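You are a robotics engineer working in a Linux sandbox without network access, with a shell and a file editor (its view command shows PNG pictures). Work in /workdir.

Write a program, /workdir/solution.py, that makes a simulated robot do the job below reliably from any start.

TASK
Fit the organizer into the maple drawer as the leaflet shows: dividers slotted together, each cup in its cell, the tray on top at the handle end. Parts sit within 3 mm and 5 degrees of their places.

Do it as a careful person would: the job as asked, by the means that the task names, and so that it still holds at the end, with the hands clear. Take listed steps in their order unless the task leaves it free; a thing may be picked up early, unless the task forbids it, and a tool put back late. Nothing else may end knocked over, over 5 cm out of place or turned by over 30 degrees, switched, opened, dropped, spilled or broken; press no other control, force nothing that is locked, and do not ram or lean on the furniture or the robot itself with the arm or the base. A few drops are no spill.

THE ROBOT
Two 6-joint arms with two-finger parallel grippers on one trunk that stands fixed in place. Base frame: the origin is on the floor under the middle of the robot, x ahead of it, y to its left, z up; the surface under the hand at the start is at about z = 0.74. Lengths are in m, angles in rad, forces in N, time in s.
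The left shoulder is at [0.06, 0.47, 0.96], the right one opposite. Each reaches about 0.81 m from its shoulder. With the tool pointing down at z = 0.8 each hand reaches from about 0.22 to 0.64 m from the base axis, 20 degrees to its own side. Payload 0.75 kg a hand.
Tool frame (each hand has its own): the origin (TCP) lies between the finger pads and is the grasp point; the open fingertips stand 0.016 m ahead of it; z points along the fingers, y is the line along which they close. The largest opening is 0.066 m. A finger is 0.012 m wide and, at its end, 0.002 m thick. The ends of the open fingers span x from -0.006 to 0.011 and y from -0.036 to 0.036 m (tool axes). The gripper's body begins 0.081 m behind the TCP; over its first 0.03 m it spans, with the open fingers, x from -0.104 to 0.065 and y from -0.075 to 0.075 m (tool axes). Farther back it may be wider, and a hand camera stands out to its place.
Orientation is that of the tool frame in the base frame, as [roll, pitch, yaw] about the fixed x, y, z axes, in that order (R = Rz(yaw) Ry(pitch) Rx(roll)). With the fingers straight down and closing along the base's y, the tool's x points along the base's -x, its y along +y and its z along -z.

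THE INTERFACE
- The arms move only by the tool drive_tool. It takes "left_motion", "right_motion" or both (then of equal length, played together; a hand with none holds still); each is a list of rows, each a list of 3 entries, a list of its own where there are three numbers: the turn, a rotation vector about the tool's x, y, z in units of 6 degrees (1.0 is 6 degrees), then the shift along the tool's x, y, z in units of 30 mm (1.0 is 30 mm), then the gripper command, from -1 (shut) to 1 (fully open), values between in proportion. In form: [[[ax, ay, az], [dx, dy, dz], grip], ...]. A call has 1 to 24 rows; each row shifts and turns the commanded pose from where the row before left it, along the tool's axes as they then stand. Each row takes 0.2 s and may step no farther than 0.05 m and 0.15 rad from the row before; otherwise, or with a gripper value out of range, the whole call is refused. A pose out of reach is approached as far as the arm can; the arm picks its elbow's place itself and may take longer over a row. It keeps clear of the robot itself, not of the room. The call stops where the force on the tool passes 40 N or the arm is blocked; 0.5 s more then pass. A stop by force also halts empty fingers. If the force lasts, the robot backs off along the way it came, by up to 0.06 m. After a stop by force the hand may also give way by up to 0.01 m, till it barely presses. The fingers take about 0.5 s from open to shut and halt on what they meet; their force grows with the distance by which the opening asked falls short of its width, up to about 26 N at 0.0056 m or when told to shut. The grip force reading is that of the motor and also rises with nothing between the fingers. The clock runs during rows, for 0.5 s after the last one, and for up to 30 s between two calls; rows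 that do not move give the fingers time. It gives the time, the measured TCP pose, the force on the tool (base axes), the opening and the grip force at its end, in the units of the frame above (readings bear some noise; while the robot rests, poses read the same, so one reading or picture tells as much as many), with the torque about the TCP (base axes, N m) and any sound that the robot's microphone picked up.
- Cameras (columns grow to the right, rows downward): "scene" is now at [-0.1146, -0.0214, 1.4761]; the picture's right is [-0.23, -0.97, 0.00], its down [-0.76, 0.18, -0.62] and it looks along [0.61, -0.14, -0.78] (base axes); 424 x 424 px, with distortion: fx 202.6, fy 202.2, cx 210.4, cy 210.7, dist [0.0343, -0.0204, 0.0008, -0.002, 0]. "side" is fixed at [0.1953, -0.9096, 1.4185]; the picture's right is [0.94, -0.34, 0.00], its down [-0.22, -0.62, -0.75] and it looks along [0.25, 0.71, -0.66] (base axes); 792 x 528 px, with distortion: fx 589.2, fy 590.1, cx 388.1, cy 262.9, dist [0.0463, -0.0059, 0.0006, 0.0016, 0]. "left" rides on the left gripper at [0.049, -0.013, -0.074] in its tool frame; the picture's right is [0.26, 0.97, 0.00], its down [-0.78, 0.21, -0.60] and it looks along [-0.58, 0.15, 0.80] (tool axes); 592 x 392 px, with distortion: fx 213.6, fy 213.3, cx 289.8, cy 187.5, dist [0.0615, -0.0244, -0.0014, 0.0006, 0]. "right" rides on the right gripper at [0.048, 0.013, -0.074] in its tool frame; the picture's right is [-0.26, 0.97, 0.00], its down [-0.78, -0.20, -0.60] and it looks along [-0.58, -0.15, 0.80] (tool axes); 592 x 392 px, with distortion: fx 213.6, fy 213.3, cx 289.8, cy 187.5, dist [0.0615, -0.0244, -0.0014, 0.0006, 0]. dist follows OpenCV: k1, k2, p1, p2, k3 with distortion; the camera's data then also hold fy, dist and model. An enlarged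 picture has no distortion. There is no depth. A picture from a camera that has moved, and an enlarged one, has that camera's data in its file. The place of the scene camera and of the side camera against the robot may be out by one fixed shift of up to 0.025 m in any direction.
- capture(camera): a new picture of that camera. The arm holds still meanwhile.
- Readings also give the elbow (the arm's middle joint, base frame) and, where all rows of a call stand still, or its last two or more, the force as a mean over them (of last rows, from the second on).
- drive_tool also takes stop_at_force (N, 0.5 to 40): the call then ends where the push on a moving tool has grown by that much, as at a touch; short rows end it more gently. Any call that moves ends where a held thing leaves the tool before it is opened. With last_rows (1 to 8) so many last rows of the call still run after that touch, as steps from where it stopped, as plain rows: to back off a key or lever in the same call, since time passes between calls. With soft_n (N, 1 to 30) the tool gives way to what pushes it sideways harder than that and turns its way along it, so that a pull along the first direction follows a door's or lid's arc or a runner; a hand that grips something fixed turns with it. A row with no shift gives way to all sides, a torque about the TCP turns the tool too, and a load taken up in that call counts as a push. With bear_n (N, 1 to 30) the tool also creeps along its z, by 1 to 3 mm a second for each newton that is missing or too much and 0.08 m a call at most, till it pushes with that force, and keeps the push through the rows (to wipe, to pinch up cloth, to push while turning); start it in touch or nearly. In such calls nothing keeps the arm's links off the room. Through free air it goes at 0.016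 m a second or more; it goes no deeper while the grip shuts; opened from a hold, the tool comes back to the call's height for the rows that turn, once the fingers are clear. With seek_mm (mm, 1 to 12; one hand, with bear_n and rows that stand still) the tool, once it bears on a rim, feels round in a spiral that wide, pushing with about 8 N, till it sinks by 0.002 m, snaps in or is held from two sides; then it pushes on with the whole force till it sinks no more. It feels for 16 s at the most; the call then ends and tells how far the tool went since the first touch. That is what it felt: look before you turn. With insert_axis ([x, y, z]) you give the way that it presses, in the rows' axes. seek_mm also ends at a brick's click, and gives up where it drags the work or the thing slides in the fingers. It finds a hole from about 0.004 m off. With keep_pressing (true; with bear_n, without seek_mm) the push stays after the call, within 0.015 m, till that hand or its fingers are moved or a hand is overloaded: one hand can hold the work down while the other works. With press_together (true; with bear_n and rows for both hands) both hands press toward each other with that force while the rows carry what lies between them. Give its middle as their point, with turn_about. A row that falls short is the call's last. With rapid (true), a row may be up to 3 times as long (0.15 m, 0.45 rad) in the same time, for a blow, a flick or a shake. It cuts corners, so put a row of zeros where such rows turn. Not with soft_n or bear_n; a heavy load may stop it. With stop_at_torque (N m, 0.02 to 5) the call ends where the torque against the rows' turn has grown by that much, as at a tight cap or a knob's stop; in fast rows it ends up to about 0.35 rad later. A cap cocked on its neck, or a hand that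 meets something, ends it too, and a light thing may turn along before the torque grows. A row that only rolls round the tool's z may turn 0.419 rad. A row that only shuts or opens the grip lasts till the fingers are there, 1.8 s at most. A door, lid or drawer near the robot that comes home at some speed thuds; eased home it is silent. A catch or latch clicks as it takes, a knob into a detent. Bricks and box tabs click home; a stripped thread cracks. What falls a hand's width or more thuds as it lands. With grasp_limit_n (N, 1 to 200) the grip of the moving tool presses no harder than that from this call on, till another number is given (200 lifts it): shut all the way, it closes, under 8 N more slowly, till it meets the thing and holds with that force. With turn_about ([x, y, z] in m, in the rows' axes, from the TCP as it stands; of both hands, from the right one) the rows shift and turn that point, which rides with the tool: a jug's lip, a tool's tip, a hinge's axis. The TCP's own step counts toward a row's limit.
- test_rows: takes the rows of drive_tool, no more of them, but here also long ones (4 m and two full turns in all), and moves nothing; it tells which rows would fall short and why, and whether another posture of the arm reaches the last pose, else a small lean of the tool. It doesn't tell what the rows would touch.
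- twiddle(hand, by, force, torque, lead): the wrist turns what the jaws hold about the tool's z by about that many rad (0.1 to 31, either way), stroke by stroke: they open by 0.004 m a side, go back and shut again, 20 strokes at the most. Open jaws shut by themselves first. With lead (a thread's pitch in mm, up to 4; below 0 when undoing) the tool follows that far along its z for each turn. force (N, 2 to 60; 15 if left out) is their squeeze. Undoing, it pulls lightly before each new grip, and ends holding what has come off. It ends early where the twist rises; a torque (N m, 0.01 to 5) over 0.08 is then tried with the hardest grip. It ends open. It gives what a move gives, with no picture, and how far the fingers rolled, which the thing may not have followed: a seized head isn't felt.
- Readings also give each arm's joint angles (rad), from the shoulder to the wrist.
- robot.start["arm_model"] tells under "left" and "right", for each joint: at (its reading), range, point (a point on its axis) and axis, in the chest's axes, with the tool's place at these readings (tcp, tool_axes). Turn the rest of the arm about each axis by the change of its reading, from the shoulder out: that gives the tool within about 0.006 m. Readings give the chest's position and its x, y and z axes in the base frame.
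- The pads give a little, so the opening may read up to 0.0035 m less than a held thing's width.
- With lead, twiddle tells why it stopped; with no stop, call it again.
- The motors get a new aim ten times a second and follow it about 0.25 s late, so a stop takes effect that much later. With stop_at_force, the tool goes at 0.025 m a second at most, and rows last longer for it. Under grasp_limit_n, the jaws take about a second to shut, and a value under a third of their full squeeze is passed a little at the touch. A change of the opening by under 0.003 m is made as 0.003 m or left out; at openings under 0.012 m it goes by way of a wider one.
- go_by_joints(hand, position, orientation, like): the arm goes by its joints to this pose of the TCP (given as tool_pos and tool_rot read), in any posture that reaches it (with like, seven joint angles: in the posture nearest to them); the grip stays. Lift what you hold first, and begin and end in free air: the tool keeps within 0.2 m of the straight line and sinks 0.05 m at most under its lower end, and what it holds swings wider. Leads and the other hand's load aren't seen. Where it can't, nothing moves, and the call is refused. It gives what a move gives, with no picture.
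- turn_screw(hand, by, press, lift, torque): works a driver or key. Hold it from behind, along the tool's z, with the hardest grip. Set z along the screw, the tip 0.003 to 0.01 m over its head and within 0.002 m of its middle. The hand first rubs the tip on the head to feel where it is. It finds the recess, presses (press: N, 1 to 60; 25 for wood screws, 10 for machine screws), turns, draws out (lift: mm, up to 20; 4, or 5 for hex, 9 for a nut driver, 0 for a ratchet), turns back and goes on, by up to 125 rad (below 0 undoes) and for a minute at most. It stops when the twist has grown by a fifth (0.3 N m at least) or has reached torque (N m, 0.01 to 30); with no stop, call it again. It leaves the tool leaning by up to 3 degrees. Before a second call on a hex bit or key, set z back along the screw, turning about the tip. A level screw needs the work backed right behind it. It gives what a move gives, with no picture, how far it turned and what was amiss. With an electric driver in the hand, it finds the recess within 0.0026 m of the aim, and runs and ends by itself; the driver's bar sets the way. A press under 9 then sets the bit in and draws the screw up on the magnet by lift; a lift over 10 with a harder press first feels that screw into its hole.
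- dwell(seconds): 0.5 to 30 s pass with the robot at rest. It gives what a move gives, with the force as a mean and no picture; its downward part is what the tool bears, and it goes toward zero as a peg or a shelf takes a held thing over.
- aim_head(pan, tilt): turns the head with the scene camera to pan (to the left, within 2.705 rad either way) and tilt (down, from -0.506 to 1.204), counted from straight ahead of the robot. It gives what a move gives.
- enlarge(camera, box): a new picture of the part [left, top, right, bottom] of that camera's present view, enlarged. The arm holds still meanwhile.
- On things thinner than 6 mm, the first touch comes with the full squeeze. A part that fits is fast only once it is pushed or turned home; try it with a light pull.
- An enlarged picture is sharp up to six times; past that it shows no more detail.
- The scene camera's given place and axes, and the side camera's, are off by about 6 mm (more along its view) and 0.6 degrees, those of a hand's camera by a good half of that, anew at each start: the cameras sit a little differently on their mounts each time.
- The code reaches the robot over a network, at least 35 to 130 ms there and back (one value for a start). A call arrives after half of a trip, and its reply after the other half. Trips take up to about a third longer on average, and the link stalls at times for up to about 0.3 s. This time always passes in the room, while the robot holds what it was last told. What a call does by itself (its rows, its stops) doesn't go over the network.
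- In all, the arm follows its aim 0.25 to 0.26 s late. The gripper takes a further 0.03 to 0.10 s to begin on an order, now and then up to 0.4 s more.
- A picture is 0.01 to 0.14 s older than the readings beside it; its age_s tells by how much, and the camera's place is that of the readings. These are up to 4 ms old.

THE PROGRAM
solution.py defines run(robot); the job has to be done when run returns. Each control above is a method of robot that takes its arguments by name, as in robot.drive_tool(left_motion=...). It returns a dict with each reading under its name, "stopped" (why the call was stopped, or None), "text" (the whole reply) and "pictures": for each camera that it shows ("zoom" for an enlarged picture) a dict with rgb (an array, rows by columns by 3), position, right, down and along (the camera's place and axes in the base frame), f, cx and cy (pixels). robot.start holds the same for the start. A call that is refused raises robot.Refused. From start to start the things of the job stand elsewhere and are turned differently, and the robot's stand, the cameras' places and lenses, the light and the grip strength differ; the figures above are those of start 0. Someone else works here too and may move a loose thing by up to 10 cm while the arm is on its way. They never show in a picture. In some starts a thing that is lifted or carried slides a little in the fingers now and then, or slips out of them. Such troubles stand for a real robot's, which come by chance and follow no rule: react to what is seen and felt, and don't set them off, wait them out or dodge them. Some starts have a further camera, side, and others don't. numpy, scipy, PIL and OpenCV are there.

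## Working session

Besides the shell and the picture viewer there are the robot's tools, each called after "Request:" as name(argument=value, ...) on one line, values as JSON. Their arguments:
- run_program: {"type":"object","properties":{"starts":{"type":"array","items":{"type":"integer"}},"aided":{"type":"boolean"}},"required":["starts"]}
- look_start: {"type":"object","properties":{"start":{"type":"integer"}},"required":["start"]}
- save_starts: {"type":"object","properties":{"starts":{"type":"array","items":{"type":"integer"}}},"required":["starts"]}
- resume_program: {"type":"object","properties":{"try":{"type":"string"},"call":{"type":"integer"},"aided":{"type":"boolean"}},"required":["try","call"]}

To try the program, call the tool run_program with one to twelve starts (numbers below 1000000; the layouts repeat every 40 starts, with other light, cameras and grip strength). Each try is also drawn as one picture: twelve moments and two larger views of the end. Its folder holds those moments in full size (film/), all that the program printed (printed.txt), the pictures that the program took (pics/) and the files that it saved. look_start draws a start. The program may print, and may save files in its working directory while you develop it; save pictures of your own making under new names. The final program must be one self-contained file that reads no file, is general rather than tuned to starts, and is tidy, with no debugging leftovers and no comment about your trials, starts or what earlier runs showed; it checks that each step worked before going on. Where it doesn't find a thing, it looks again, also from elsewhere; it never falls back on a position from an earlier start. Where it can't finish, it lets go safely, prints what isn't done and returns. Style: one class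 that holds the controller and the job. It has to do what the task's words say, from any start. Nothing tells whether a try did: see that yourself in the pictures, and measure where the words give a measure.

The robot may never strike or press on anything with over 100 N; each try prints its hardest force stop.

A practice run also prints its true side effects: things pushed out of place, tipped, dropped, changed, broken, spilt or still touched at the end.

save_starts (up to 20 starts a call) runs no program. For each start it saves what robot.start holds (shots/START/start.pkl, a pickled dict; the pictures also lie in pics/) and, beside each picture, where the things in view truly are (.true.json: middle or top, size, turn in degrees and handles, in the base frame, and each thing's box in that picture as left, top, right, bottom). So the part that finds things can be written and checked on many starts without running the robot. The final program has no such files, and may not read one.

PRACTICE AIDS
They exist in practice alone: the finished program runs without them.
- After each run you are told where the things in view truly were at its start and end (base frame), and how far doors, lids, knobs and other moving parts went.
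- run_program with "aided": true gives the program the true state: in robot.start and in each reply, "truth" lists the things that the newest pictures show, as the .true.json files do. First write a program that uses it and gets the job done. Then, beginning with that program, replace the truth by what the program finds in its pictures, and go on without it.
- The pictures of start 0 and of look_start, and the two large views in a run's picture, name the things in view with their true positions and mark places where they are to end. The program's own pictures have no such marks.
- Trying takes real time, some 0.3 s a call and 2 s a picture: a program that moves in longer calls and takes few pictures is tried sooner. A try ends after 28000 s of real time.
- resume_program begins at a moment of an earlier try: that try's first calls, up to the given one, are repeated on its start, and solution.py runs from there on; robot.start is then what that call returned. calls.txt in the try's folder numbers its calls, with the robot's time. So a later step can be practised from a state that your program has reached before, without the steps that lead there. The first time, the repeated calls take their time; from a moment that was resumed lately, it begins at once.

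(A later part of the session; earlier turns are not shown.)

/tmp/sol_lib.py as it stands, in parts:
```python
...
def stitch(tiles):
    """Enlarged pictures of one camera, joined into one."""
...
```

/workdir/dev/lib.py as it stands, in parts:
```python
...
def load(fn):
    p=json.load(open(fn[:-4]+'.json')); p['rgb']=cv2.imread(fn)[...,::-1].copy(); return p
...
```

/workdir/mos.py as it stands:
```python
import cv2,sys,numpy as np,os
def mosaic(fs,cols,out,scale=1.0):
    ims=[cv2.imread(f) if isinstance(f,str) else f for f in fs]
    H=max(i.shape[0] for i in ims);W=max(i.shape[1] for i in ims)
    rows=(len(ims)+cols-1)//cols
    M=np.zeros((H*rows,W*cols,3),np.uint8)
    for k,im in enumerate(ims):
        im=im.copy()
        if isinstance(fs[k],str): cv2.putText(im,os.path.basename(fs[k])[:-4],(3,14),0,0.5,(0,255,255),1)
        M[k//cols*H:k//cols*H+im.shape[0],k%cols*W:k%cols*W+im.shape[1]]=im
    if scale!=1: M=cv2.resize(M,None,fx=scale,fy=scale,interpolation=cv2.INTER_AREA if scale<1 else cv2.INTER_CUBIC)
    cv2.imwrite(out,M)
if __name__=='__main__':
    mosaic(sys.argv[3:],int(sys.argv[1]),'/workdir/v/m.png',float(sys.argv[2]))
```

View /workdir/start0/pics/000_side.png

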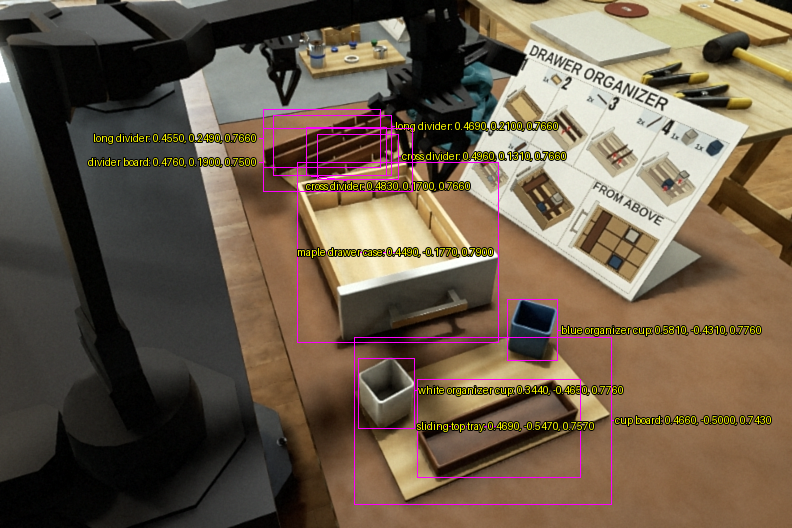

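```bash
cd /workdir && sed -n 120,300p runs/011_start4/dev.txt | cut -c1-210; cat dev/t20.py dev/t16.py
```

```text
[105]     mv l n1 d3.5 err [-3.3 -0.2 -7.6] q [ 4.2  8.8  5.7 -0.6 -3.7 -2.6] w 0.0054 F [-10.1, 8.2, 1.4]
[106]     mv l n1 d8.2 err [-3.2 -0.4 -7.4] q [ 4.4  8.1  6.8 -0.5 -5.7  3.8] w 0.0054 F [5.6, -4.8, -5.1]
[107]     mv l n1 d8.0 err [-2.2 -0.5 -2.4] q [  2.9   8.8 -11.8  -3.2  13.8   5.2] w 0.0054 F [-0.6, -1.4, -4.0]
[108]     mv l n1 d3.2 err [-1.2 -0.5 -2.5] q [ 1.   4.2 -0.1  2.9 -0.4 -3.6] w 0.0054 F [11.6, -12.9, -2.9]
[109]     mv l n1 d2.8 err [-0.3 -0.3 -0.5] q [ 0.9 -3.7  9.5  0.9 -9.7 -0.5] w 0.0054 F [13.1, -13.4, -4.0]
[110]     mv l n1 d0.6 err [-0.7  0.   2. ] q [ 0.6 -5.4  3.8 -0.   1.2  3. ] w 0.0054 F [-8.0, 7.4, 0.7]
[111]     mv l n1 d2.1 err [ 1.2 -0.2  0.8] q [ -0.9   6.4 -16.   -3.3  10.3   2.4] w 0.0054 F [-12.0, 11.6, 1.7]
[112]     mv l n9 d49.9 err [ 1.6 -3.8 21.1] q [ -1.8 -33.8   3.8  15.6   7.  -11.8] w 0.0054 F [-3.6, 5.1, 16.1]
[113]   look scene 0.2s x1 sld:0.49 drawer:0.80 n [ 81 431] inn [-3.3  0.4  1.8  0.4 -0.2 -0. ]  rel [ 1.4  2.  23.   1.  -1.8 -0.4] sd [0.26 0.44 0.56 0.29 0.35 0.27]
[114]   look right 0.3s x2 sld:0.26 drawer:0.78 n [ 74 251] inn [ 0.2 -0.   0.1  0.  -0.  -0. ]  rel [ 1.4  2.  23.   1.  -1.8 -0.4] sd [0.26 0.44 0.56 0.29 0.35 0.27]
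[115]     jaws left 0.026000000000000002 0.0262
[116]     mv l n5 d60.0 err [-0.4  1.7 -1.5] q [-0.8 -3.8 11.2 -1.4 -5.   0.4] w 0.0262 F [11.4, -10.9, -2.2]
[118]     mv l n25 d429.0 err [-7.  -1.7  4.9] q [ 12.4 -40.5  18.1  -4.2 -17.9   8.9] w 0.0262 F [5.1, -1.2, 3.2]
[118]     travel left 6.6s [ 0.03 -0.45  2.11  0.86  1.19 -0.18]
[119]   look scene 0.4s x2 sld:0.28 drawer:0.91 n [ 82 496] inn [ 0.1  0.1 -0.   0.  -0.  -0. ]  rel [ 0.  0.  0. -0. -0.  0.] sd [2.  2.  2.  1.5 1.5 1.5]
[120]   look left 0.6s x2 sld:0.31 drawer:0.86 n [ 94 325] inn [ 1.5  0.   1.  -0.1 -0.3  0.1]  rel [ 0.  0.  0.  0.  0. -0.] sd [2.  2.  2.  1.5 1.5 1.5]
[121]   look right 0.6s x2 sld:0.36 drawer:0.93 n [ 97 349] inn [-0.   0.1 -0.1  0.  -0.  -0. ]  rel [ 0.  0.  0. -0. -0.  0.] sd [2.  2.  2.  1.5 1.5 1.5]
[121] PLAN first cross divider 6.1s cost 4.5 {'left': 'tip [-90.   0.  17.] z [ 0.42  0.   -0.91] x [0.9 0.  0.4] w 6', 'right': 'tip [ 0.  0. 17.] z [-0.17  0.   -0.98] x [-1.   0.   0.2] w 6'} [ 0.46 -0.05  0
[121] GRASP ['first cross divider', 'left'] t=234.8
[122]     jaws left 0.026000000000000002 0.0262
[124]     mv l n23 d293.0 err [2.3 1.2 1. ] q [-12.4  -1.1  -7.1  21.8   4.1 -23.2] w 0.0262 F [0.9, -0.4, 3.2]
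[124]     travel left 10.3s [ 1.01  0.17  2.3  -0.69  0.61 -1.49]
[125]   look left 0.2s x1 fcd:0.83 rack:0.88 scd:0.88 n [ 18 127  34] inn [ 2.   2.5 -0.8  0.2 -0.1 -0. ] 
[126]     mv l n3 d31.2 err [-0.7 -0.5  1.5] q [  1.   -4.6  -2.3  16.4   5.2 -11.4] w 0.0262 F [-3.1, 4.1, 2.0]
[127]   look left 0.2s x1 fcd:0.67 rack:0.82 scd:0.88 n [ 43 140  41] inn [ 0.3  0.4 -0.4 -0.1 -0.1 -0. ] 
[128]     mv l n3 d31.9 err [ 2.1 -0.5  3.8] q [ -3.9 -10.5  -2.2   8.6   3.2  -9.4] w 0.0262 F [-1.7, 2.5, 7.4]
[129] REPLY drive_tool None | time_s: 257.1 left_tool_pos: [0.3269, 0.2372, 0.7757] left_tool_rot: [-3.121, -0.423, 0.084] left_contact_force: [-1.8, 3.0, 7.0] left_torque: [0.0, 0.71, -0.05] left_grip_width: 0
[129]     mv l n1 d4.3 err [ 2.6 -0.1  3.5] q [-5.5 -9.5 -1.7  3.5  2.2 -5.8] w 0.0262 F [-1.8, 3.0, 7.0]
[130]     mv l n1 d4.4 err [ 2.7 -0.1  3.4] q [-5.6 -8.8 -2.2  3.2  2.1 -5.5] w 0.0262 F [-1.3, 3.6, 6.7]
[131]     mv l n1 d4.3 err [ 2.8 -0.2  3.4] q [-5.7 -8.5 -2.7  3.4  2.2 -5.9] w 0.0262 F [-1.7, 2.5, 6.8]
[132]     mv l n1 d4.4 err [ 3.2 -0.4  3.6] q [-6.1 -8.5 -3.5  2.   2.4 -6.1] w 0.0262 F [-1.0, 0.2, 5.1]
[133] REPLY drive_tool None | time_s: 261.4 left_tool_pos: [0.3275, 0.2368, 0.7757] left_tool_rot: [-3.121, -0.424, 0.083] left_contact_force: [0.1, 0.5, 6.1] left_torque: [0.08, 0.54, -0.05] left_grip_width: 0
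[133]     mv l n1 d4.8 err [ 3.2 -0.4  3.5] q [-6.1 -8.1 -3.5  1.2  2.2 -5.4] w 0.0262 F [0.1, 0.5, 6.1]
[134]     jaws left 0.0 0.0051
[135]     mv l n10 d117.9 err [ 4.  -0.1  1.7] q [  0.1   2.6  -4.2 -26.   -0.3  29.1] w 0.0051 F [-0.2, -1.1, -4.8]
[135] HAND_OVER ['first cross divider'] t=265.9
[138]     mv l n40 d225.8 err [ 5.9  1.3 -4.9] q [ -5.   20.1 -19.7 -16.2   8.6  24.4] w 0.0051 F [-7.4, 7.0, -1.1]
[138]     travel left 23.1s [0.82 0.48 1.36 0.06 0.82 2.3 ]
[139]   look scene 0.1s x1 fcd:0.70 n [108] inn [-0.9  0.   1.  -0.3 -0.3 -0.1] 
[140]   look right 0.1s x1 fcd:0.76 n [178] inn [ 0.   0.   1.   0.2 -0.3 -0.1] 
[140] GRASP ['first cross divider', 'right'] t=279.9
[141]     jaws right 0.026000000000000002 0.0259
[143]     mv r n30 d414.6 err [-0.2 -0.1 -9.9] q [-1.6 19.3 -3.9  6.3  8.7 -7.5] w 0.0259 F [-6.3, -8.3, -2.7]
[143]     travel right 12.1s [ 0.86  0.38  1.34 -0.13  0.98  2.36]
[144]   look right 0.1s x1 fcd:0.77 n [79] inn [ 0.  -0.3 -0.1 -0.3  0.  -0.4] 
[145]     mv r n2 d21.8 err [-0.1  0.8 -2.4] q [ 2.   4.6  0.2 -3.4 -2.8  8.2] w 0.0259 F [-3.7, -4.3, 0.4]
[146]   look right 0.1s x1 fcd:0.81 n [103] inn [-0.  -0.2  0.2 -0.  -0.   0.1] 
[147]     mv r n3 d27.9 err [ 0.4 -1.3 -2.7] q [-3.4  5.7 -3.4  6.2  7.4 -4.6] w 0.0259 F [-8.4, -6.8, -0.2]
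[148]     mv r n1 d3.0 err [-0.2 -0.3 -1.9] q [  0.1  -0.7   8.7  -2.  -10.4   3.3] w 0.0259 F [6.8, 6.3, -1.1]
[149]     jaws right 0.0 0.0054
[150]     jaws left 0.026000000000000002 0.0262
[151]     mv l n6 d60.0 err [ 0.9  0.5 -1.1] q [-0.8  3.8 -3.4 -3.9  3.5  5.3] w 0.0262 F [7.3, -7.1, -1.1]
[153]     mv l n26 d290.4 err [-2.5  0.7 -1.3] q [ -8.5 -16.1  25.1  20.3 -11.4  -5.2] w 0.0262 F [5.6, -0.8, 2.1]
[153]     travel left 11.6s [ 0.03 -0.45  2.11  0.86  1.19 -0.18]
[153] PUT ['first cross divider'] t=305.9
[154]     mv r n18 d86.2 err [-0.1 -0.  -0.1] q [ 0.2  3.5 -5.6 -0.2  6.7 -6.2] w 0.0054 F [-10.1, -8.4, 0.1]
[154]     travel right 8.4s [0.72 0.71 1.06 0.04 1.49 0.68]
[155]   look scene 0.2s x1 fcd:0.48 drawer:0.86 n [ 31 469] inn [ 0.3 -0.2  0.3 -0.3 -0.6 -0.3]  rel [  0.   -0.4 119.3  -0.5  -0.4  -0. ] sd [1.72 0.43 1.64 0.5  1.52 0.34]
[156]   look left 0.3s x1 fcd:0.70 drawer:0.78 n [ 50 319] inn [ 0.5 -0.7  0.6 -0.   0.7  0.2]  rel [ -0.1  -0.2 118.2  -0.3   0.3   0.1] sd [0.32 0.34 0.34 0.41 0.25 0.21]
[157]   look right 0.3s x2 fcd:0.44 drawer:0.64 n [ 72 171] inn [-0.8 -0.1  0.6  0.1  0.2  0.1]  rel [ -0.1   0.2 118.2  -0.3   0.3   0.1] sd [0.31 0.33 0.33 0.4  0.25 0.21]
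[158]     mv r n4 d45.2 err [ 0.2  0.5 -1.5] q [-0.6  1.5  2.4  2.8 -6.7 -0.8] w 0.0054 F [1.3, 3.3, 2.6]
[159]   look scene 0.2s x1 fcd:0.56 drawer:0.88 n [ 27 450] inn [-0.   0.1 -0.2 -0.1  0.   0. ]  rel [-0.   0.7 71.5  0.2  0.1 -0.1] sd [1.39 0.36 1.38 0.37 1.23 0.24]
[160]   look left 0.2s x1 fcd:0.65 drawer:0.81 n [ 48 259] inn [-0.1  0.   0.1  0.1  0.  -0. ]  rel [-0.1  0.7 71.5  0.4  0.1 -0.1] sd [0.28 0.31 0.35 0.33 0.27 0.18]
[161]     mv r n1 d1.6 err [-0.3 -1.  -1.6] q [-0.5  0.8  4.3 -1.6 -2.3 -1.8] w 0.0054 F [2.5, 0.8, -0.2]
[162]     mv r n1 d2.0 err [-0.   1.1  1.6] q [-0.5  0.8 -6.9  5.5  6.1 -0.9] w 0.0054 F [-1.8, -1.2, -0.5]
[163]     mv r n1 d1.9 err [2.7 0.1 1.1] q [-0.6  0.4 -5.4 -7.3 -2.9  2.1] w 0.0054 F [6.7, 6.6, 0.3]
[164]     mv r n1 d2.9 err [-1.3 -1.2  1.3] q [-0.3 -0.3 -3.2  0.9 13.8 -0.1] w 0.0054 F [3.1, 2.3, 0.1]
[165]     mv r n1 d2.2 err [1.  0.6 0.3] q [-0.4 -1.1  0.5  0.  -6.2 -0.6] w 0.0054 F [4.2, 3.7, 1.5]
[166]     mv r n1 d1.3 err [-0.1 -0.5 -0.2] q [-0.3 -1.   2.4 -0.8 -1.1 -1.6] w 0.0054 F [-4.7, -5.7, 1.2]
[167]     mv r n2 d23.8 err [0.2 0.5 1.2] q [-0.2 -4.8  4.3  2.  -6.  -1.3] w 0.0054 F [1.0, 1.0, 2.1]
[168]   look scene 0.2s x1 fcd:0.60 drawer:0.89 n [ 25 434] inn [ 0.  -0.1  0.1 -0.2  0.1  0. ]  rel [ 0.3  0.6 50.4  0.1 -0.1  0. ] sd [1.49 0.34 1.41 0.34 0.96 0.23]
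[169]   look left 0.2s x1 fcd:0.51 drawer:0.83 n [ 41 246] inn [ 1.2 -0.2 -0.7  0.3 -0.2 -0.1]  rel [ 1.4  0.4 49.6  0.4 -0.4 -0.1] sd [0.31 0.3  0.39 0.31 0.21 0.18]
[170]     mv r n1 d1.4 err [ 0.5 -0.5 -1.1] q [-1.3  4.7 -4.6 -0.4  3.6 -0.6] w 0.0054 F [-8.3, -7.7, -0.1]
[171]     mv r n1 d1.3 err [ 0.5 -0.5 -0.9] q [-0.7  5.4 -6.6 -1.9  6.1  0.4] w 0.0054 F [7.5, 4.3, 0.0]
[172]     mv r n1 d1.2 err [ 0.4 -0.1 -0.7] q [-0.3  1.4 -0.1 -0.9 -2.1  2.5] w 0.0054 F [10.4, 7.7, 0.3]
[173]     mv r n9 d48.3 err [ 0.1 -0.5  2.4] q [-0.5 -7.4  5.5 -0.8 -1.2  5.3] w 0.0054 F [0.0, -1.7, 2.7]
[174]   look scene 0.2s x1 fcd:0.60 drawer:0.88 n [ 15 405] inn [-0.  -0.   0.1 -0.   0.1  0. ]  rel [ 0.  -0.4  2.5  0.  -0.1 -0.3] sd [1.64 0.39 1.47 0.35 1.68 0.28]
[175]   look left 0.2s x1 fcd:0.62 drawer:0.83 n [ 29 245] inn [-0.1  0.3  0.4  0.2  0.2  0. ]  rel [-0.1 -0.2  2.8  0.2  0.2 -0.3] sd [1.57 0.35 0.47 0.32 0.38 0.27]
[176]     jaws right 0.026000000000000002 0.0262
[177]     mv r n6 d60.1 err [-1.4  0.3 -0.6] q [1.8 0.2 1.8 0.9 1.3 1.1] w 0.0262 F [-0.4, -0.3, -4.8]
[179]     mv r n26 d439.9 err [-3.8  3.7  3.1] q [  8.7 -31.5  11.3  -5.8 -12.7   0.7] w 0.0262 F [5.8, -2.1, 2.5]
[179]     travel right 7.6s [-0.53 -0.33  2.01  0.84  1.6  -0.56]
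[180]   look scene 0.2s x1 fcd:0.83 drawer:0.95 n [ 36 487] inn [ 0.  -0.2  0.2  0.2 -0.  -0.2]  rel [ 0.  -0.2  0.2  0.2 -0.  -0.2] sd [2.   0.4  1.97 0.46 1.48 0.3 ]
[181]   look left 0.2s x1 fcd:0.93 drawer:0.90 n [ 46 317] inn [ 0.   0.1 -0.   0.1  0.2 -0. ]  rel [ 0.  -0.1  0.2  0.3  0.1 -0.2] sd [2.   0.24 0.3  0.37 0.32 0.2 ]
[182]   look right 0.3s x1 fcd:0.87 drawer:0.98 n [ 67 330] inn [ 0.7 -2.7 -1.9 -0.9  0.   0. ]  rel [-0.  -0.2  0.4 -0.2  0.3 -0.3] sd [2.   0.17 0.17 0.29 0.17 0.12]
[182] PLAN second cross divider 2.1s cost 2.9 {'left': 'tip [-50.   0.  17.] z [ 0.42  0.   -0.91] x [-0.9  0.  -0.4] w 6'} 
[182] GRASP ['second cross divider', 'left'] t=341.2
[183]     jaws left 0.026000000000000002 0.0262
[185]     mv l n23 d270.7 err [-0.5 -0.1  0.1] q [ -2.7  -1.5  -0.9  17.5  -0.5 -30.1] w 0.0262 F [-0.1, 0.5, 2.8]
[185]     travel left 6.6s [ 0.77  0.13  2.34 -0.69  0.5   1.44]
[186]   look left 0.1s x1 scd:0.53 rack:0.81 n [ 36 178] inn [-0.   1.2  0.3  0.6 -0.2  0.3] 
[187]     mv l n3 d30.4 err [-0.8 -2.8  0.2] q [  1.9  -2.2   1.7   5.1 -12.5 -12.4] w 0.0262 F [-4.1, 2.7, 2.9]
[188]     mv l n1 d2.9 err [-1.1 -0.4 -0.2] q [ 3.7  0.4 -0.3  4.9  4.   0.8] w 0.0262 F [-4.2, 3.0, 2.7]
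[189]   look left 0.1s x1 scd:0.77 rack:0.74 n [ 74 202] inn [ 0.3  0.4  0.4  0.1 -0.1 -0. ] 
[190]     mv l n3 d30.4 err [-0.7 -2.3  0.7] q [  3.6  -1.4  -5.1  28.3   2.2 -31.4] w 0.0262 F [-4.3, 2.6, 2.6]
[191]     mv l n1 d2.4 err [-0.1 -1.  -0.1] q [-0.6 -0.5  0.8 -0.5 -7.  -0.8] w 0.0262 F [0.2, -2.0, 0.7]
[192]     jaws left 0.0 0.0054
[193]     mv l n10 d118.1 err [1.7 1.8 0.4] q [  1.7  -0.9   4.8 -29.4  -3.5  25.4] w 0.0054 F [-2.0, -1.2, -5.1]
[193] PUT ['second cross divider'] t=362.0
[195]     mv l n31 d340.5 err [ 9.3  2.1 -4.3] q [  -3.5   66.5 -109.   -36.1   58.8    8.9] w 0.0054 F [-5.7, 14.9, -0.7]
[195]     travel left 12.0s [ 1.13  1.    0.55 -0.35  1.43  1.13]
[196]   look scene 0.2s x2 scd:0.42 drawer:0.86 n [ 12 244] inn [ 0. -0.  0.  0.  0.  0.]  rel [ 10.1   4.8 116.6   1.2  -1.6   2.1] sd [2.   1.05 2.93 1.   2.51 0.83]
[197]   look right 0.4s x1 scd:0.74 drawer:0.96 n [ 78 282] inn [-1.7  0.4  0.9 -0.   1.   0.2]  rel [  8.3   5.  117.5   1.2  -0.6   2.3] sd [0.41 0.55 0.42 0.47 0.29 0.29]
[198]   look left 0.2s x2 scd:0.42 drawer:0.93 n [ 65 250] inn [ 0.7 -0.   0.8  0.1 -0.5 -0.1]  rel [  8.    4.7 117.8   1.2  -0.5   2.4] sd [0.39 0.49 0.38 0.47 0.28 0.29]
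[199]     mv l n4 d44.7 err [ 6.5  1.2 -5.1] q [ -4.7  38.9 -56.5 -16.4  30.8   2.1] w 0.0054 F [9.0, -18.1, -1.7]
[200]     mv l n1 d8.6 err [ 3.8 -0.5 -1.9] q [ -1.6  15.  -19.9 -12.5   3.   -1.2] w 0.0054 F [8.3, -17.8, -1.3]
[201]     mv l n1 d4.3 err [ 1.5  0.5 -2.6] q [ -1.3  15.8 -22.2  -2.5  14.6  -2.8] w 0.0054 F [2.4, -4.4, -3.9]
[202]     mv l n1 d3.0 err [ 0.6 -0.1 -1.3] q [ -0.7  13.8 -23.4   1.5  16.3   1. ] w 0.0054 F [5.8, -12.4, -3.8]
[203]     mv l n1 d1.4 err [ 1.3 -1.6  2.6] q [ -0.9   5.1 -18.2   1.2   7.1  -5.9] w 0.0054 F [7.7, -17.1, -1.4]
[204]     mv l n1 d3.3 err [ 1.1 -0.5  1.1] q [-0.7 -4.2  6.  -3.  -9.   5.2] w 0.0054 F [8.9, -17.9, -2.2]
[205]   look scene 0.3s x2 scd:0.18 drawer:0.88 n [ 11 281] inn [-0. -0.  0. -0.  0.  0.]  rel [ 1.2 -0.6 74.4 -0.4 -0.3  0.1] sd [1.69 0.65 2.38 0.53 2.03 0.39]
[206]   look right 0.2s x1 scd:0.80 drawer:0.97 n [ 80 293] inn [-0.6  0.1 -0.   0.   0.4  0. ]  rel [ 0.6 -0.5 74.4 -0.4  0.1  0.1] sd [0.35 0.54 0.43 0.37 0.3  0.26]
[207]     mv l n1 d1.7 err [-0.  -0.4  0.7] q [-0.5 -4.5  6.3  2.  -6.5  3. ] w 0.0054 F [3.3, -4.7, 0.5]
[208]     mv l n3 d24.7 err [ 0.  -0.7  4.5] q [ -0.9 -13.2  11.    3.7  -8.1   0.8] w 0.0054 F [0.0, -2.1, 2.9]
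[209]     mv l n1 d4.5 err [0.2 0.7 1. ] q [-1.1 -4.4  5.2  1.1 -0.6 -2.2] w 0.0054 F [-6.1, 15.1, 0.6]
[210]   look scene 0.1s x1 drawer:0.87 n [  7 315] inn [-0.2 -0.3 -0.  -0.1  0.5  0.2]  rel [-0.   0.5 49.9 -0.1  0.6  0.2] sd [1.64 0.47 2.33 0.42 2.   0.31]
[211]   look right 0.2s x1 scd:0.84 drawer:0.97 n [ 73 305] inn [ 0.1 -0.2 -0.2 -0.  -0.6 -0.1]  rel [ 0.1  0.3 49.7 -0.1 -0.   0.1] sd [0.31 0.37 0.35 0.33 0.29 0.23]
[212]     mv l n9 d49.6 err [-0.2 -0.6  2.8] q [ 2.3 -2.1 -4.1 -4.8  6.4  1.5] w 0.0054 F [-6.0, 13.3, 2.2]
[213]   look scene 0.2s x1 drawer:0.87 n [  1 356] inn [ 0.   0.  -0.  -0.  -0.1 -0. ]  rel [ 0.  -0.4  3.2  0.  -0.4 -0. ] sd [1.64 0.49 2.33 0.39 2.02 0.32]
[214]   look right 0.2s x1 scd:0.95 drawer:0.96 n [ 55 307] inn [-0.2 -0.2 -1.2 -0.2  0.9 -0. ]  rel [-0.1 -0.6  2.  -0.1  0.4 -0.1] sd [1.55 0.47 0.49 0.32 0.37 0.31]
[215]     jaws left 0.026000000000000002 0.0262
[216]     mv l n6 d60.0 err [-0.1  1.6 -2.5] q [-0.5 -0.5  9.3 -1.5 -4.   8.1] w 0.0262 F [6.0, -14.9, -2.7]
[218]     mv l n27 d466.0 err [-8.9 -1.5 -6.1] q [  8.8 -38.2  52.9   9.7 -31.   16.2] w 0.0262 F [4.7, -1.7, 2.8]
[218]     travel left 7.5s [ 0.03 -0.45  2.11  0.86  1.19 -0.18]
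[219]   look scene 0.1s x1 scd:0.79 drawer:0.94 n [ 28 486] inn [-1.3 -0.1 -1.1  0.4  0.7 -0.1]  rel [-1.3 -0.1 -1.1  0.4  0.7 -0.1] sd [1.54 0.45 1.64 0.69 1.33 0.2 ]
[220]   look left 0.2s x1 scd:0.95 drawer:0.91 n [ 60 317] inn [-1.9 -0.8  3.2  0.  -0.5  0.1]  rel [-3.2  0.2  0.4  0.6  0.2 -0. ] sd [0.29 0.31 0.28 0.43 0.28 0.17]
[221]   look right 0.1s x1 scd:0.93 drawer:0.98 n [ 57 331] inn [ 0.   0.2  0.4 -0.2  0.   0. ]  rel [-3.1  0.3  0.8  0.4  0.2 -0. ] sd [0.16 0.19 0.17 0.31 0.17 0.11]
[221] Traceback (most recent call last):
  File "solution.py", line 1208, in run
    try: f.work()
         ~~~~~~^^
  File "solution.py", line 1118, in work
    self.install(name)
    ~~~~~~~~~~~~^^^^^^
  File "solution.py", line 1097, in install
    plan = self.plan(name)
  File "solution.py", line 1149, in new
    r = old(self, *a, **k)
  File "solution.py", line 1020, in plan
    raise RuntimeError("no way to carry it")
RuntimeError: no way to carry it

from lib import *
from scipy.optimize import least_squares
np.set_printoptions(precision=2)
D=[];sets=[]
for d in sys.argv[1:]:
  L=pickle.load(open(f'/workdir/runs/{d}/log.pkl','rb')); st=L['start']
  ch={h:make_chain(st['arm_model'][h],np.array(st['chest position'])) for h in HANDS}
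  for hand in HANDS:
    sets.append((d,hand))
    for h,pre,goal,post,aim,n,call in L['moves']:
        if h!=hand or n<2 or (d=='011_start4' and h=='left' and call>93): continue
        c=ch[h]; lk=links(c,post); S=screws(c,post); T=forward(c,post)
        P=[apply(lk[2],c.points[2]),apply(lk[4],c.points[4]),apply(T,np.array([-.02,0,-.12]))]
        arm=np.array([-(S[2]+np.cross(S[3:].T,p)[:,2]) for p in P]); arm[0,2:]=0
        mv=post-pre; Jinv=np.linalg.inv(S)
        D.append((len(sets)-1,arm,np.sign(mv)*(np.abs(mv)>.008),Jinv,post-aim,n))
def model(p,d):
    s,arm,sg,Ji,y,n=d
    tau=p[0]*arm[0]+p[1]*arm[1]+arm[2]
    return tau*p[2:8]-sg*(p[8:14]+p[14:20]*np.abs(tau))+Ji@adjoint(frame((.4,0,1)))@p[20+6*s:26+6*s]
def res(p): return np.r_[np.concatenate([(model(p,d)-d[4])*np.abs(d[2]) for d in D])*1e3,p[20:]*100,p[2:8],p[14:20]*10]
r=least_squares(res,np.r_[.5,.5,np.zeros(18+6*len(sets))],loss='soft_l1',f_scale=3); p=r.x
print('masses',p[:2],'\nsag',p[2:8]*1e3,'\nw0',p[8:14]*1e3,'\nw1',p[14:20]*1e3); print(p[20:].reshape(-1,6)*1e3)
R=np.array([np.where(d[2]!=0,model(p,d)-d[4],np.nan) for d in D])*1e3; print(len(R),np.nanstd(R,0),np.nanmedian(np.abs(R),0)*1.48)
print('tau',np.percentile([p[0]*d[1][0]+p[1]*d[1][1]+d[1][2] for d in D],[5,50,95],axis=0))
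from lib import *
for s in map(int,sys.argv[1:]):
    f=staged(s); t0=time.time(); out=[]
    for n in PLAN:
        try:
            p=f.plan(n); out.append(f'{p.cost:.1f}:'+'>'.join(h[0]+gdesc(f,n,k) for h,k in p.holds.items()))
        except RuntimeError: out.append('NONE')
        f.set(n,'drawer',f.pose('drawer')@PLAN[n][1],spread(1,1))
    print(s,f'{time.time()-t0:.0f}s',' '.join(out),flush=True)
```

```bash
cd /workdir && python - <<'E'
import sys; sys.path.insert(0,'dev')
from lib import *
ims=[]
for s in (0,2,4,13,14,19,28,37):
    p=stitch([load(f'/workdir/runs/010_start{s}/pics/{k:03d}_zoom.png') for k in (7,8,9)]); ims.append(p['rgb'][...,::-1].copy()); print(p['rgb'].shape,p['f'])
mosaic(ims[:6],2,'/workdir/v/m.png',0.8)
E
```

```text
(473, 948, 3) 672.1666666666667
(470, 935, 3) 654.1
(470, 912, 3) 629.1
(466, 912, 3) 626.9
(470, 909, 3) 624.0000000000001
(473, 958, 3) 685.9333333333334
(470, 915, 3) 631.8666666666667
(473, 981, 3) 712.1
```

View /workdir/v/m.png

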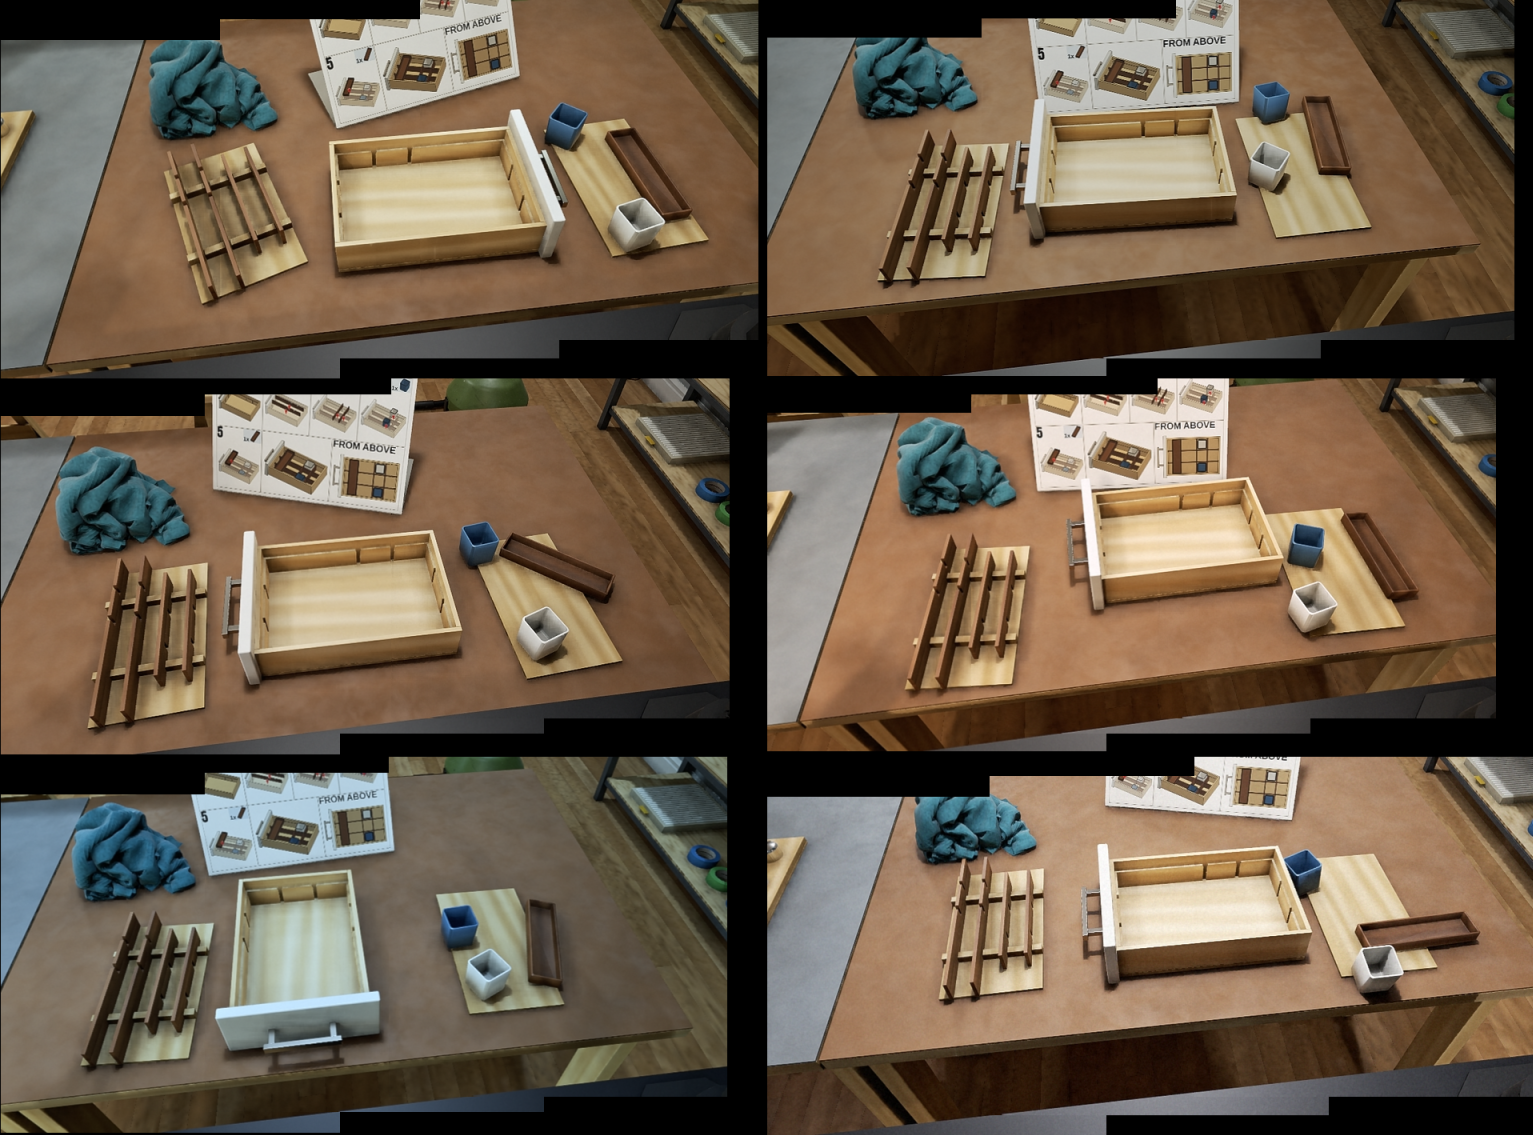

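```bash
cd /workdir && ls v start0/pics shots/0/pics; cat shots/0/pics/000_scene.true.json | head -c 2500; echo; cat runs/011_start4/printed.txt | head -30; ls runs/00[3-8]*/pics | head -80
```

```text
shots/0/pics:
000_left.json
000_left.png
000_left.true.json
000_right.json
000_right.png
000_right.true.json
000_scene.json
000_scene.png
000_scene.true.json
000_side.json
000_side.png
000_side.true.json

start0/pics:
000_left.json
000_left.png
000_right.json
000_right.png
000_scene.json
000_scene.png
000_side.json
000_side.png

v:
leaf0.png
m.png
m0.png
m1.png
m16.png
mx0.png
mx16.png
plan.png
scene.png
side0.png
side1.png
side2.png
side3.png
side4.png
{"time_s": 0.0, "things": [{"name": "maple drawer case", "centre": [0.449, -0.177, 0.79], "size": [0.379, 0.25, 0.1], "yaw": 90.0, "tilt": 0, "foot_top_z": [0.74, 0.84], "box": [168, 170, 259, 236]}, {"name": "long divider", "centre": [0.455, 0.249, 0.766], "size": [0.307, 0.006, 0.04], "yaw": 19.0, "tilt": 0, "foot_top_z": [0.746, 0.786], "box": [103, 195, 130, 251]}, {"name": "cross divider", "centre": [0.483, 0.17, 0.766], "size": [0.207, 0.006, 0.04], "yaw": 19.0, "tilt": 0, "foot_top_z": [0.746, 0.786], "box": [128, 200, 145, 232]}, {"name": "long divider", "centre": [0.469, 0.21, 0.766], "size": [0.307, 0.006, 0.04], "yaw": 19.0, "tilt": 0, "foot_top_z": [0.746, 0.786], "box": [113, 192, 140, 246]}, {"name": "cross divider", "centre": [0.496, 0.131, 0.766], "size": [0.207, 0.006, 0.04], "yaw": 19.0, "tilt": 0, "foot_top_z": [0.746, 0.786], "box": [136, 194, 155, 228]}, {"name": "blue organizer cup", "centre": [0.581, -0.431, 0.776], "size": [0.056, 0.056, 0.06], "yaw": -43.0, "tilt": 0, "foot_top_z": [0.746, 0.806], "box": [249, 166, 264, 183]}, {"name": "white organizer cup", "centre": [0.344, -0.465, 0.776], "size":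 [0.056, 0.056, 0.06], "yaw": 14.0, "tilt": 0, "foot_top_z": [0.746, 0.806], "box": [274, 199, 294, 219]}, {"name": "sliding top tray", "centre": [0.469, -0.547, 0.757], "size": [0.056, 0.206, 0.022], "yaw": -86.0, "tilt": 0, "foot_top_z": [0.746, 0.768], "box": [271, 173, 304, 206]}, {"name": "divider board", "centre": [0.476, 0.19, 0.75], "size": [0.17, 0.3, 0.02], "yaw": -71.0, "tilt": 0, "foot_top_z": [0.74, 0.76], "box": [103, 190, 163, 254]}, {"name": "cup board", "centre": [0.466, -0.5, 0.743], "size": [0.17, 0.3, 0.006], "yaw": -86.0, "tilt": 0, "foot_top_z": [0.74, 0.746], "box": [249, 170, 310, 222]}]}
first long divider [1.64 1.05]
second long divider [0. 0.]
first cross divider [0.5  0.43]
second cross divider [3.24 0.48]
Traceback (most recent call last):
  File "solution.py", line 1208, in run
    try: f.work()
         ~~~~~~^^
  File "solution.py", line 1118, in work
    self.install(name)
    ~~~~~~~~~~~~^^^^^^
  File "solution.py", line 1097, in install
    plan = self.plan(name)
  File "solution.py", line 1149, in new
    r = old(self, *a, **k)
  File "solution.py", line 1020, in plan
    raise RuntimeError("no way to carry it")
RuntimeError: no way to carry it

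real 644 cpu 64 calls 221 sim 398.1
runs/003_start14/pics:
000_left.json
000_left.png
000_right.json
000_right.png
000_scene.json
000_scene.png
000_side.json
000_side.png

runs/004_start0/pics:
000_left.json
000_left.png
000_right.json
000_right.png
000_scene.json
000_scene.png
000_side.json
000_side.png
001_zoom.json
001_zoom.png
002_zoom.json
002_zoom.png
007_left.json
007_left.png

runs/005_start0/pics:
000_left.json
000_left.png
000_right.json
000_right.png
000_scene.json
000_scene.png
000_side.json
000_side.png
001_zoom.json
001_zoom.png
002_zoom.json
002_zoom.png
007_left.json
007_left.png
010_left.json
010_left.png
011_zoom.json
011_zoom.png
015_right.json
015_right.png
016_zoom.json
016_zoom.png
018_right.json
018_right.png
019_zoom.json
019_zoom.png
022_right.json
022_right.png
063_scene.json
063_scene.png
064_zoom.json
064_zoom.png

runs/006_start10/pics:
000_left.json
000_left.png
000_right.json
000_right.png
000_scene.json
000_scene.png
000_side.json
000_side.png
004_side.json
004_side.png
005_zoom.json
005_zoom.png
006_zoom.json
006_zoom.png
007_zoom.json
007_zoom.png
008_zoom.json
008_zoom.png
009_zoom.json
```

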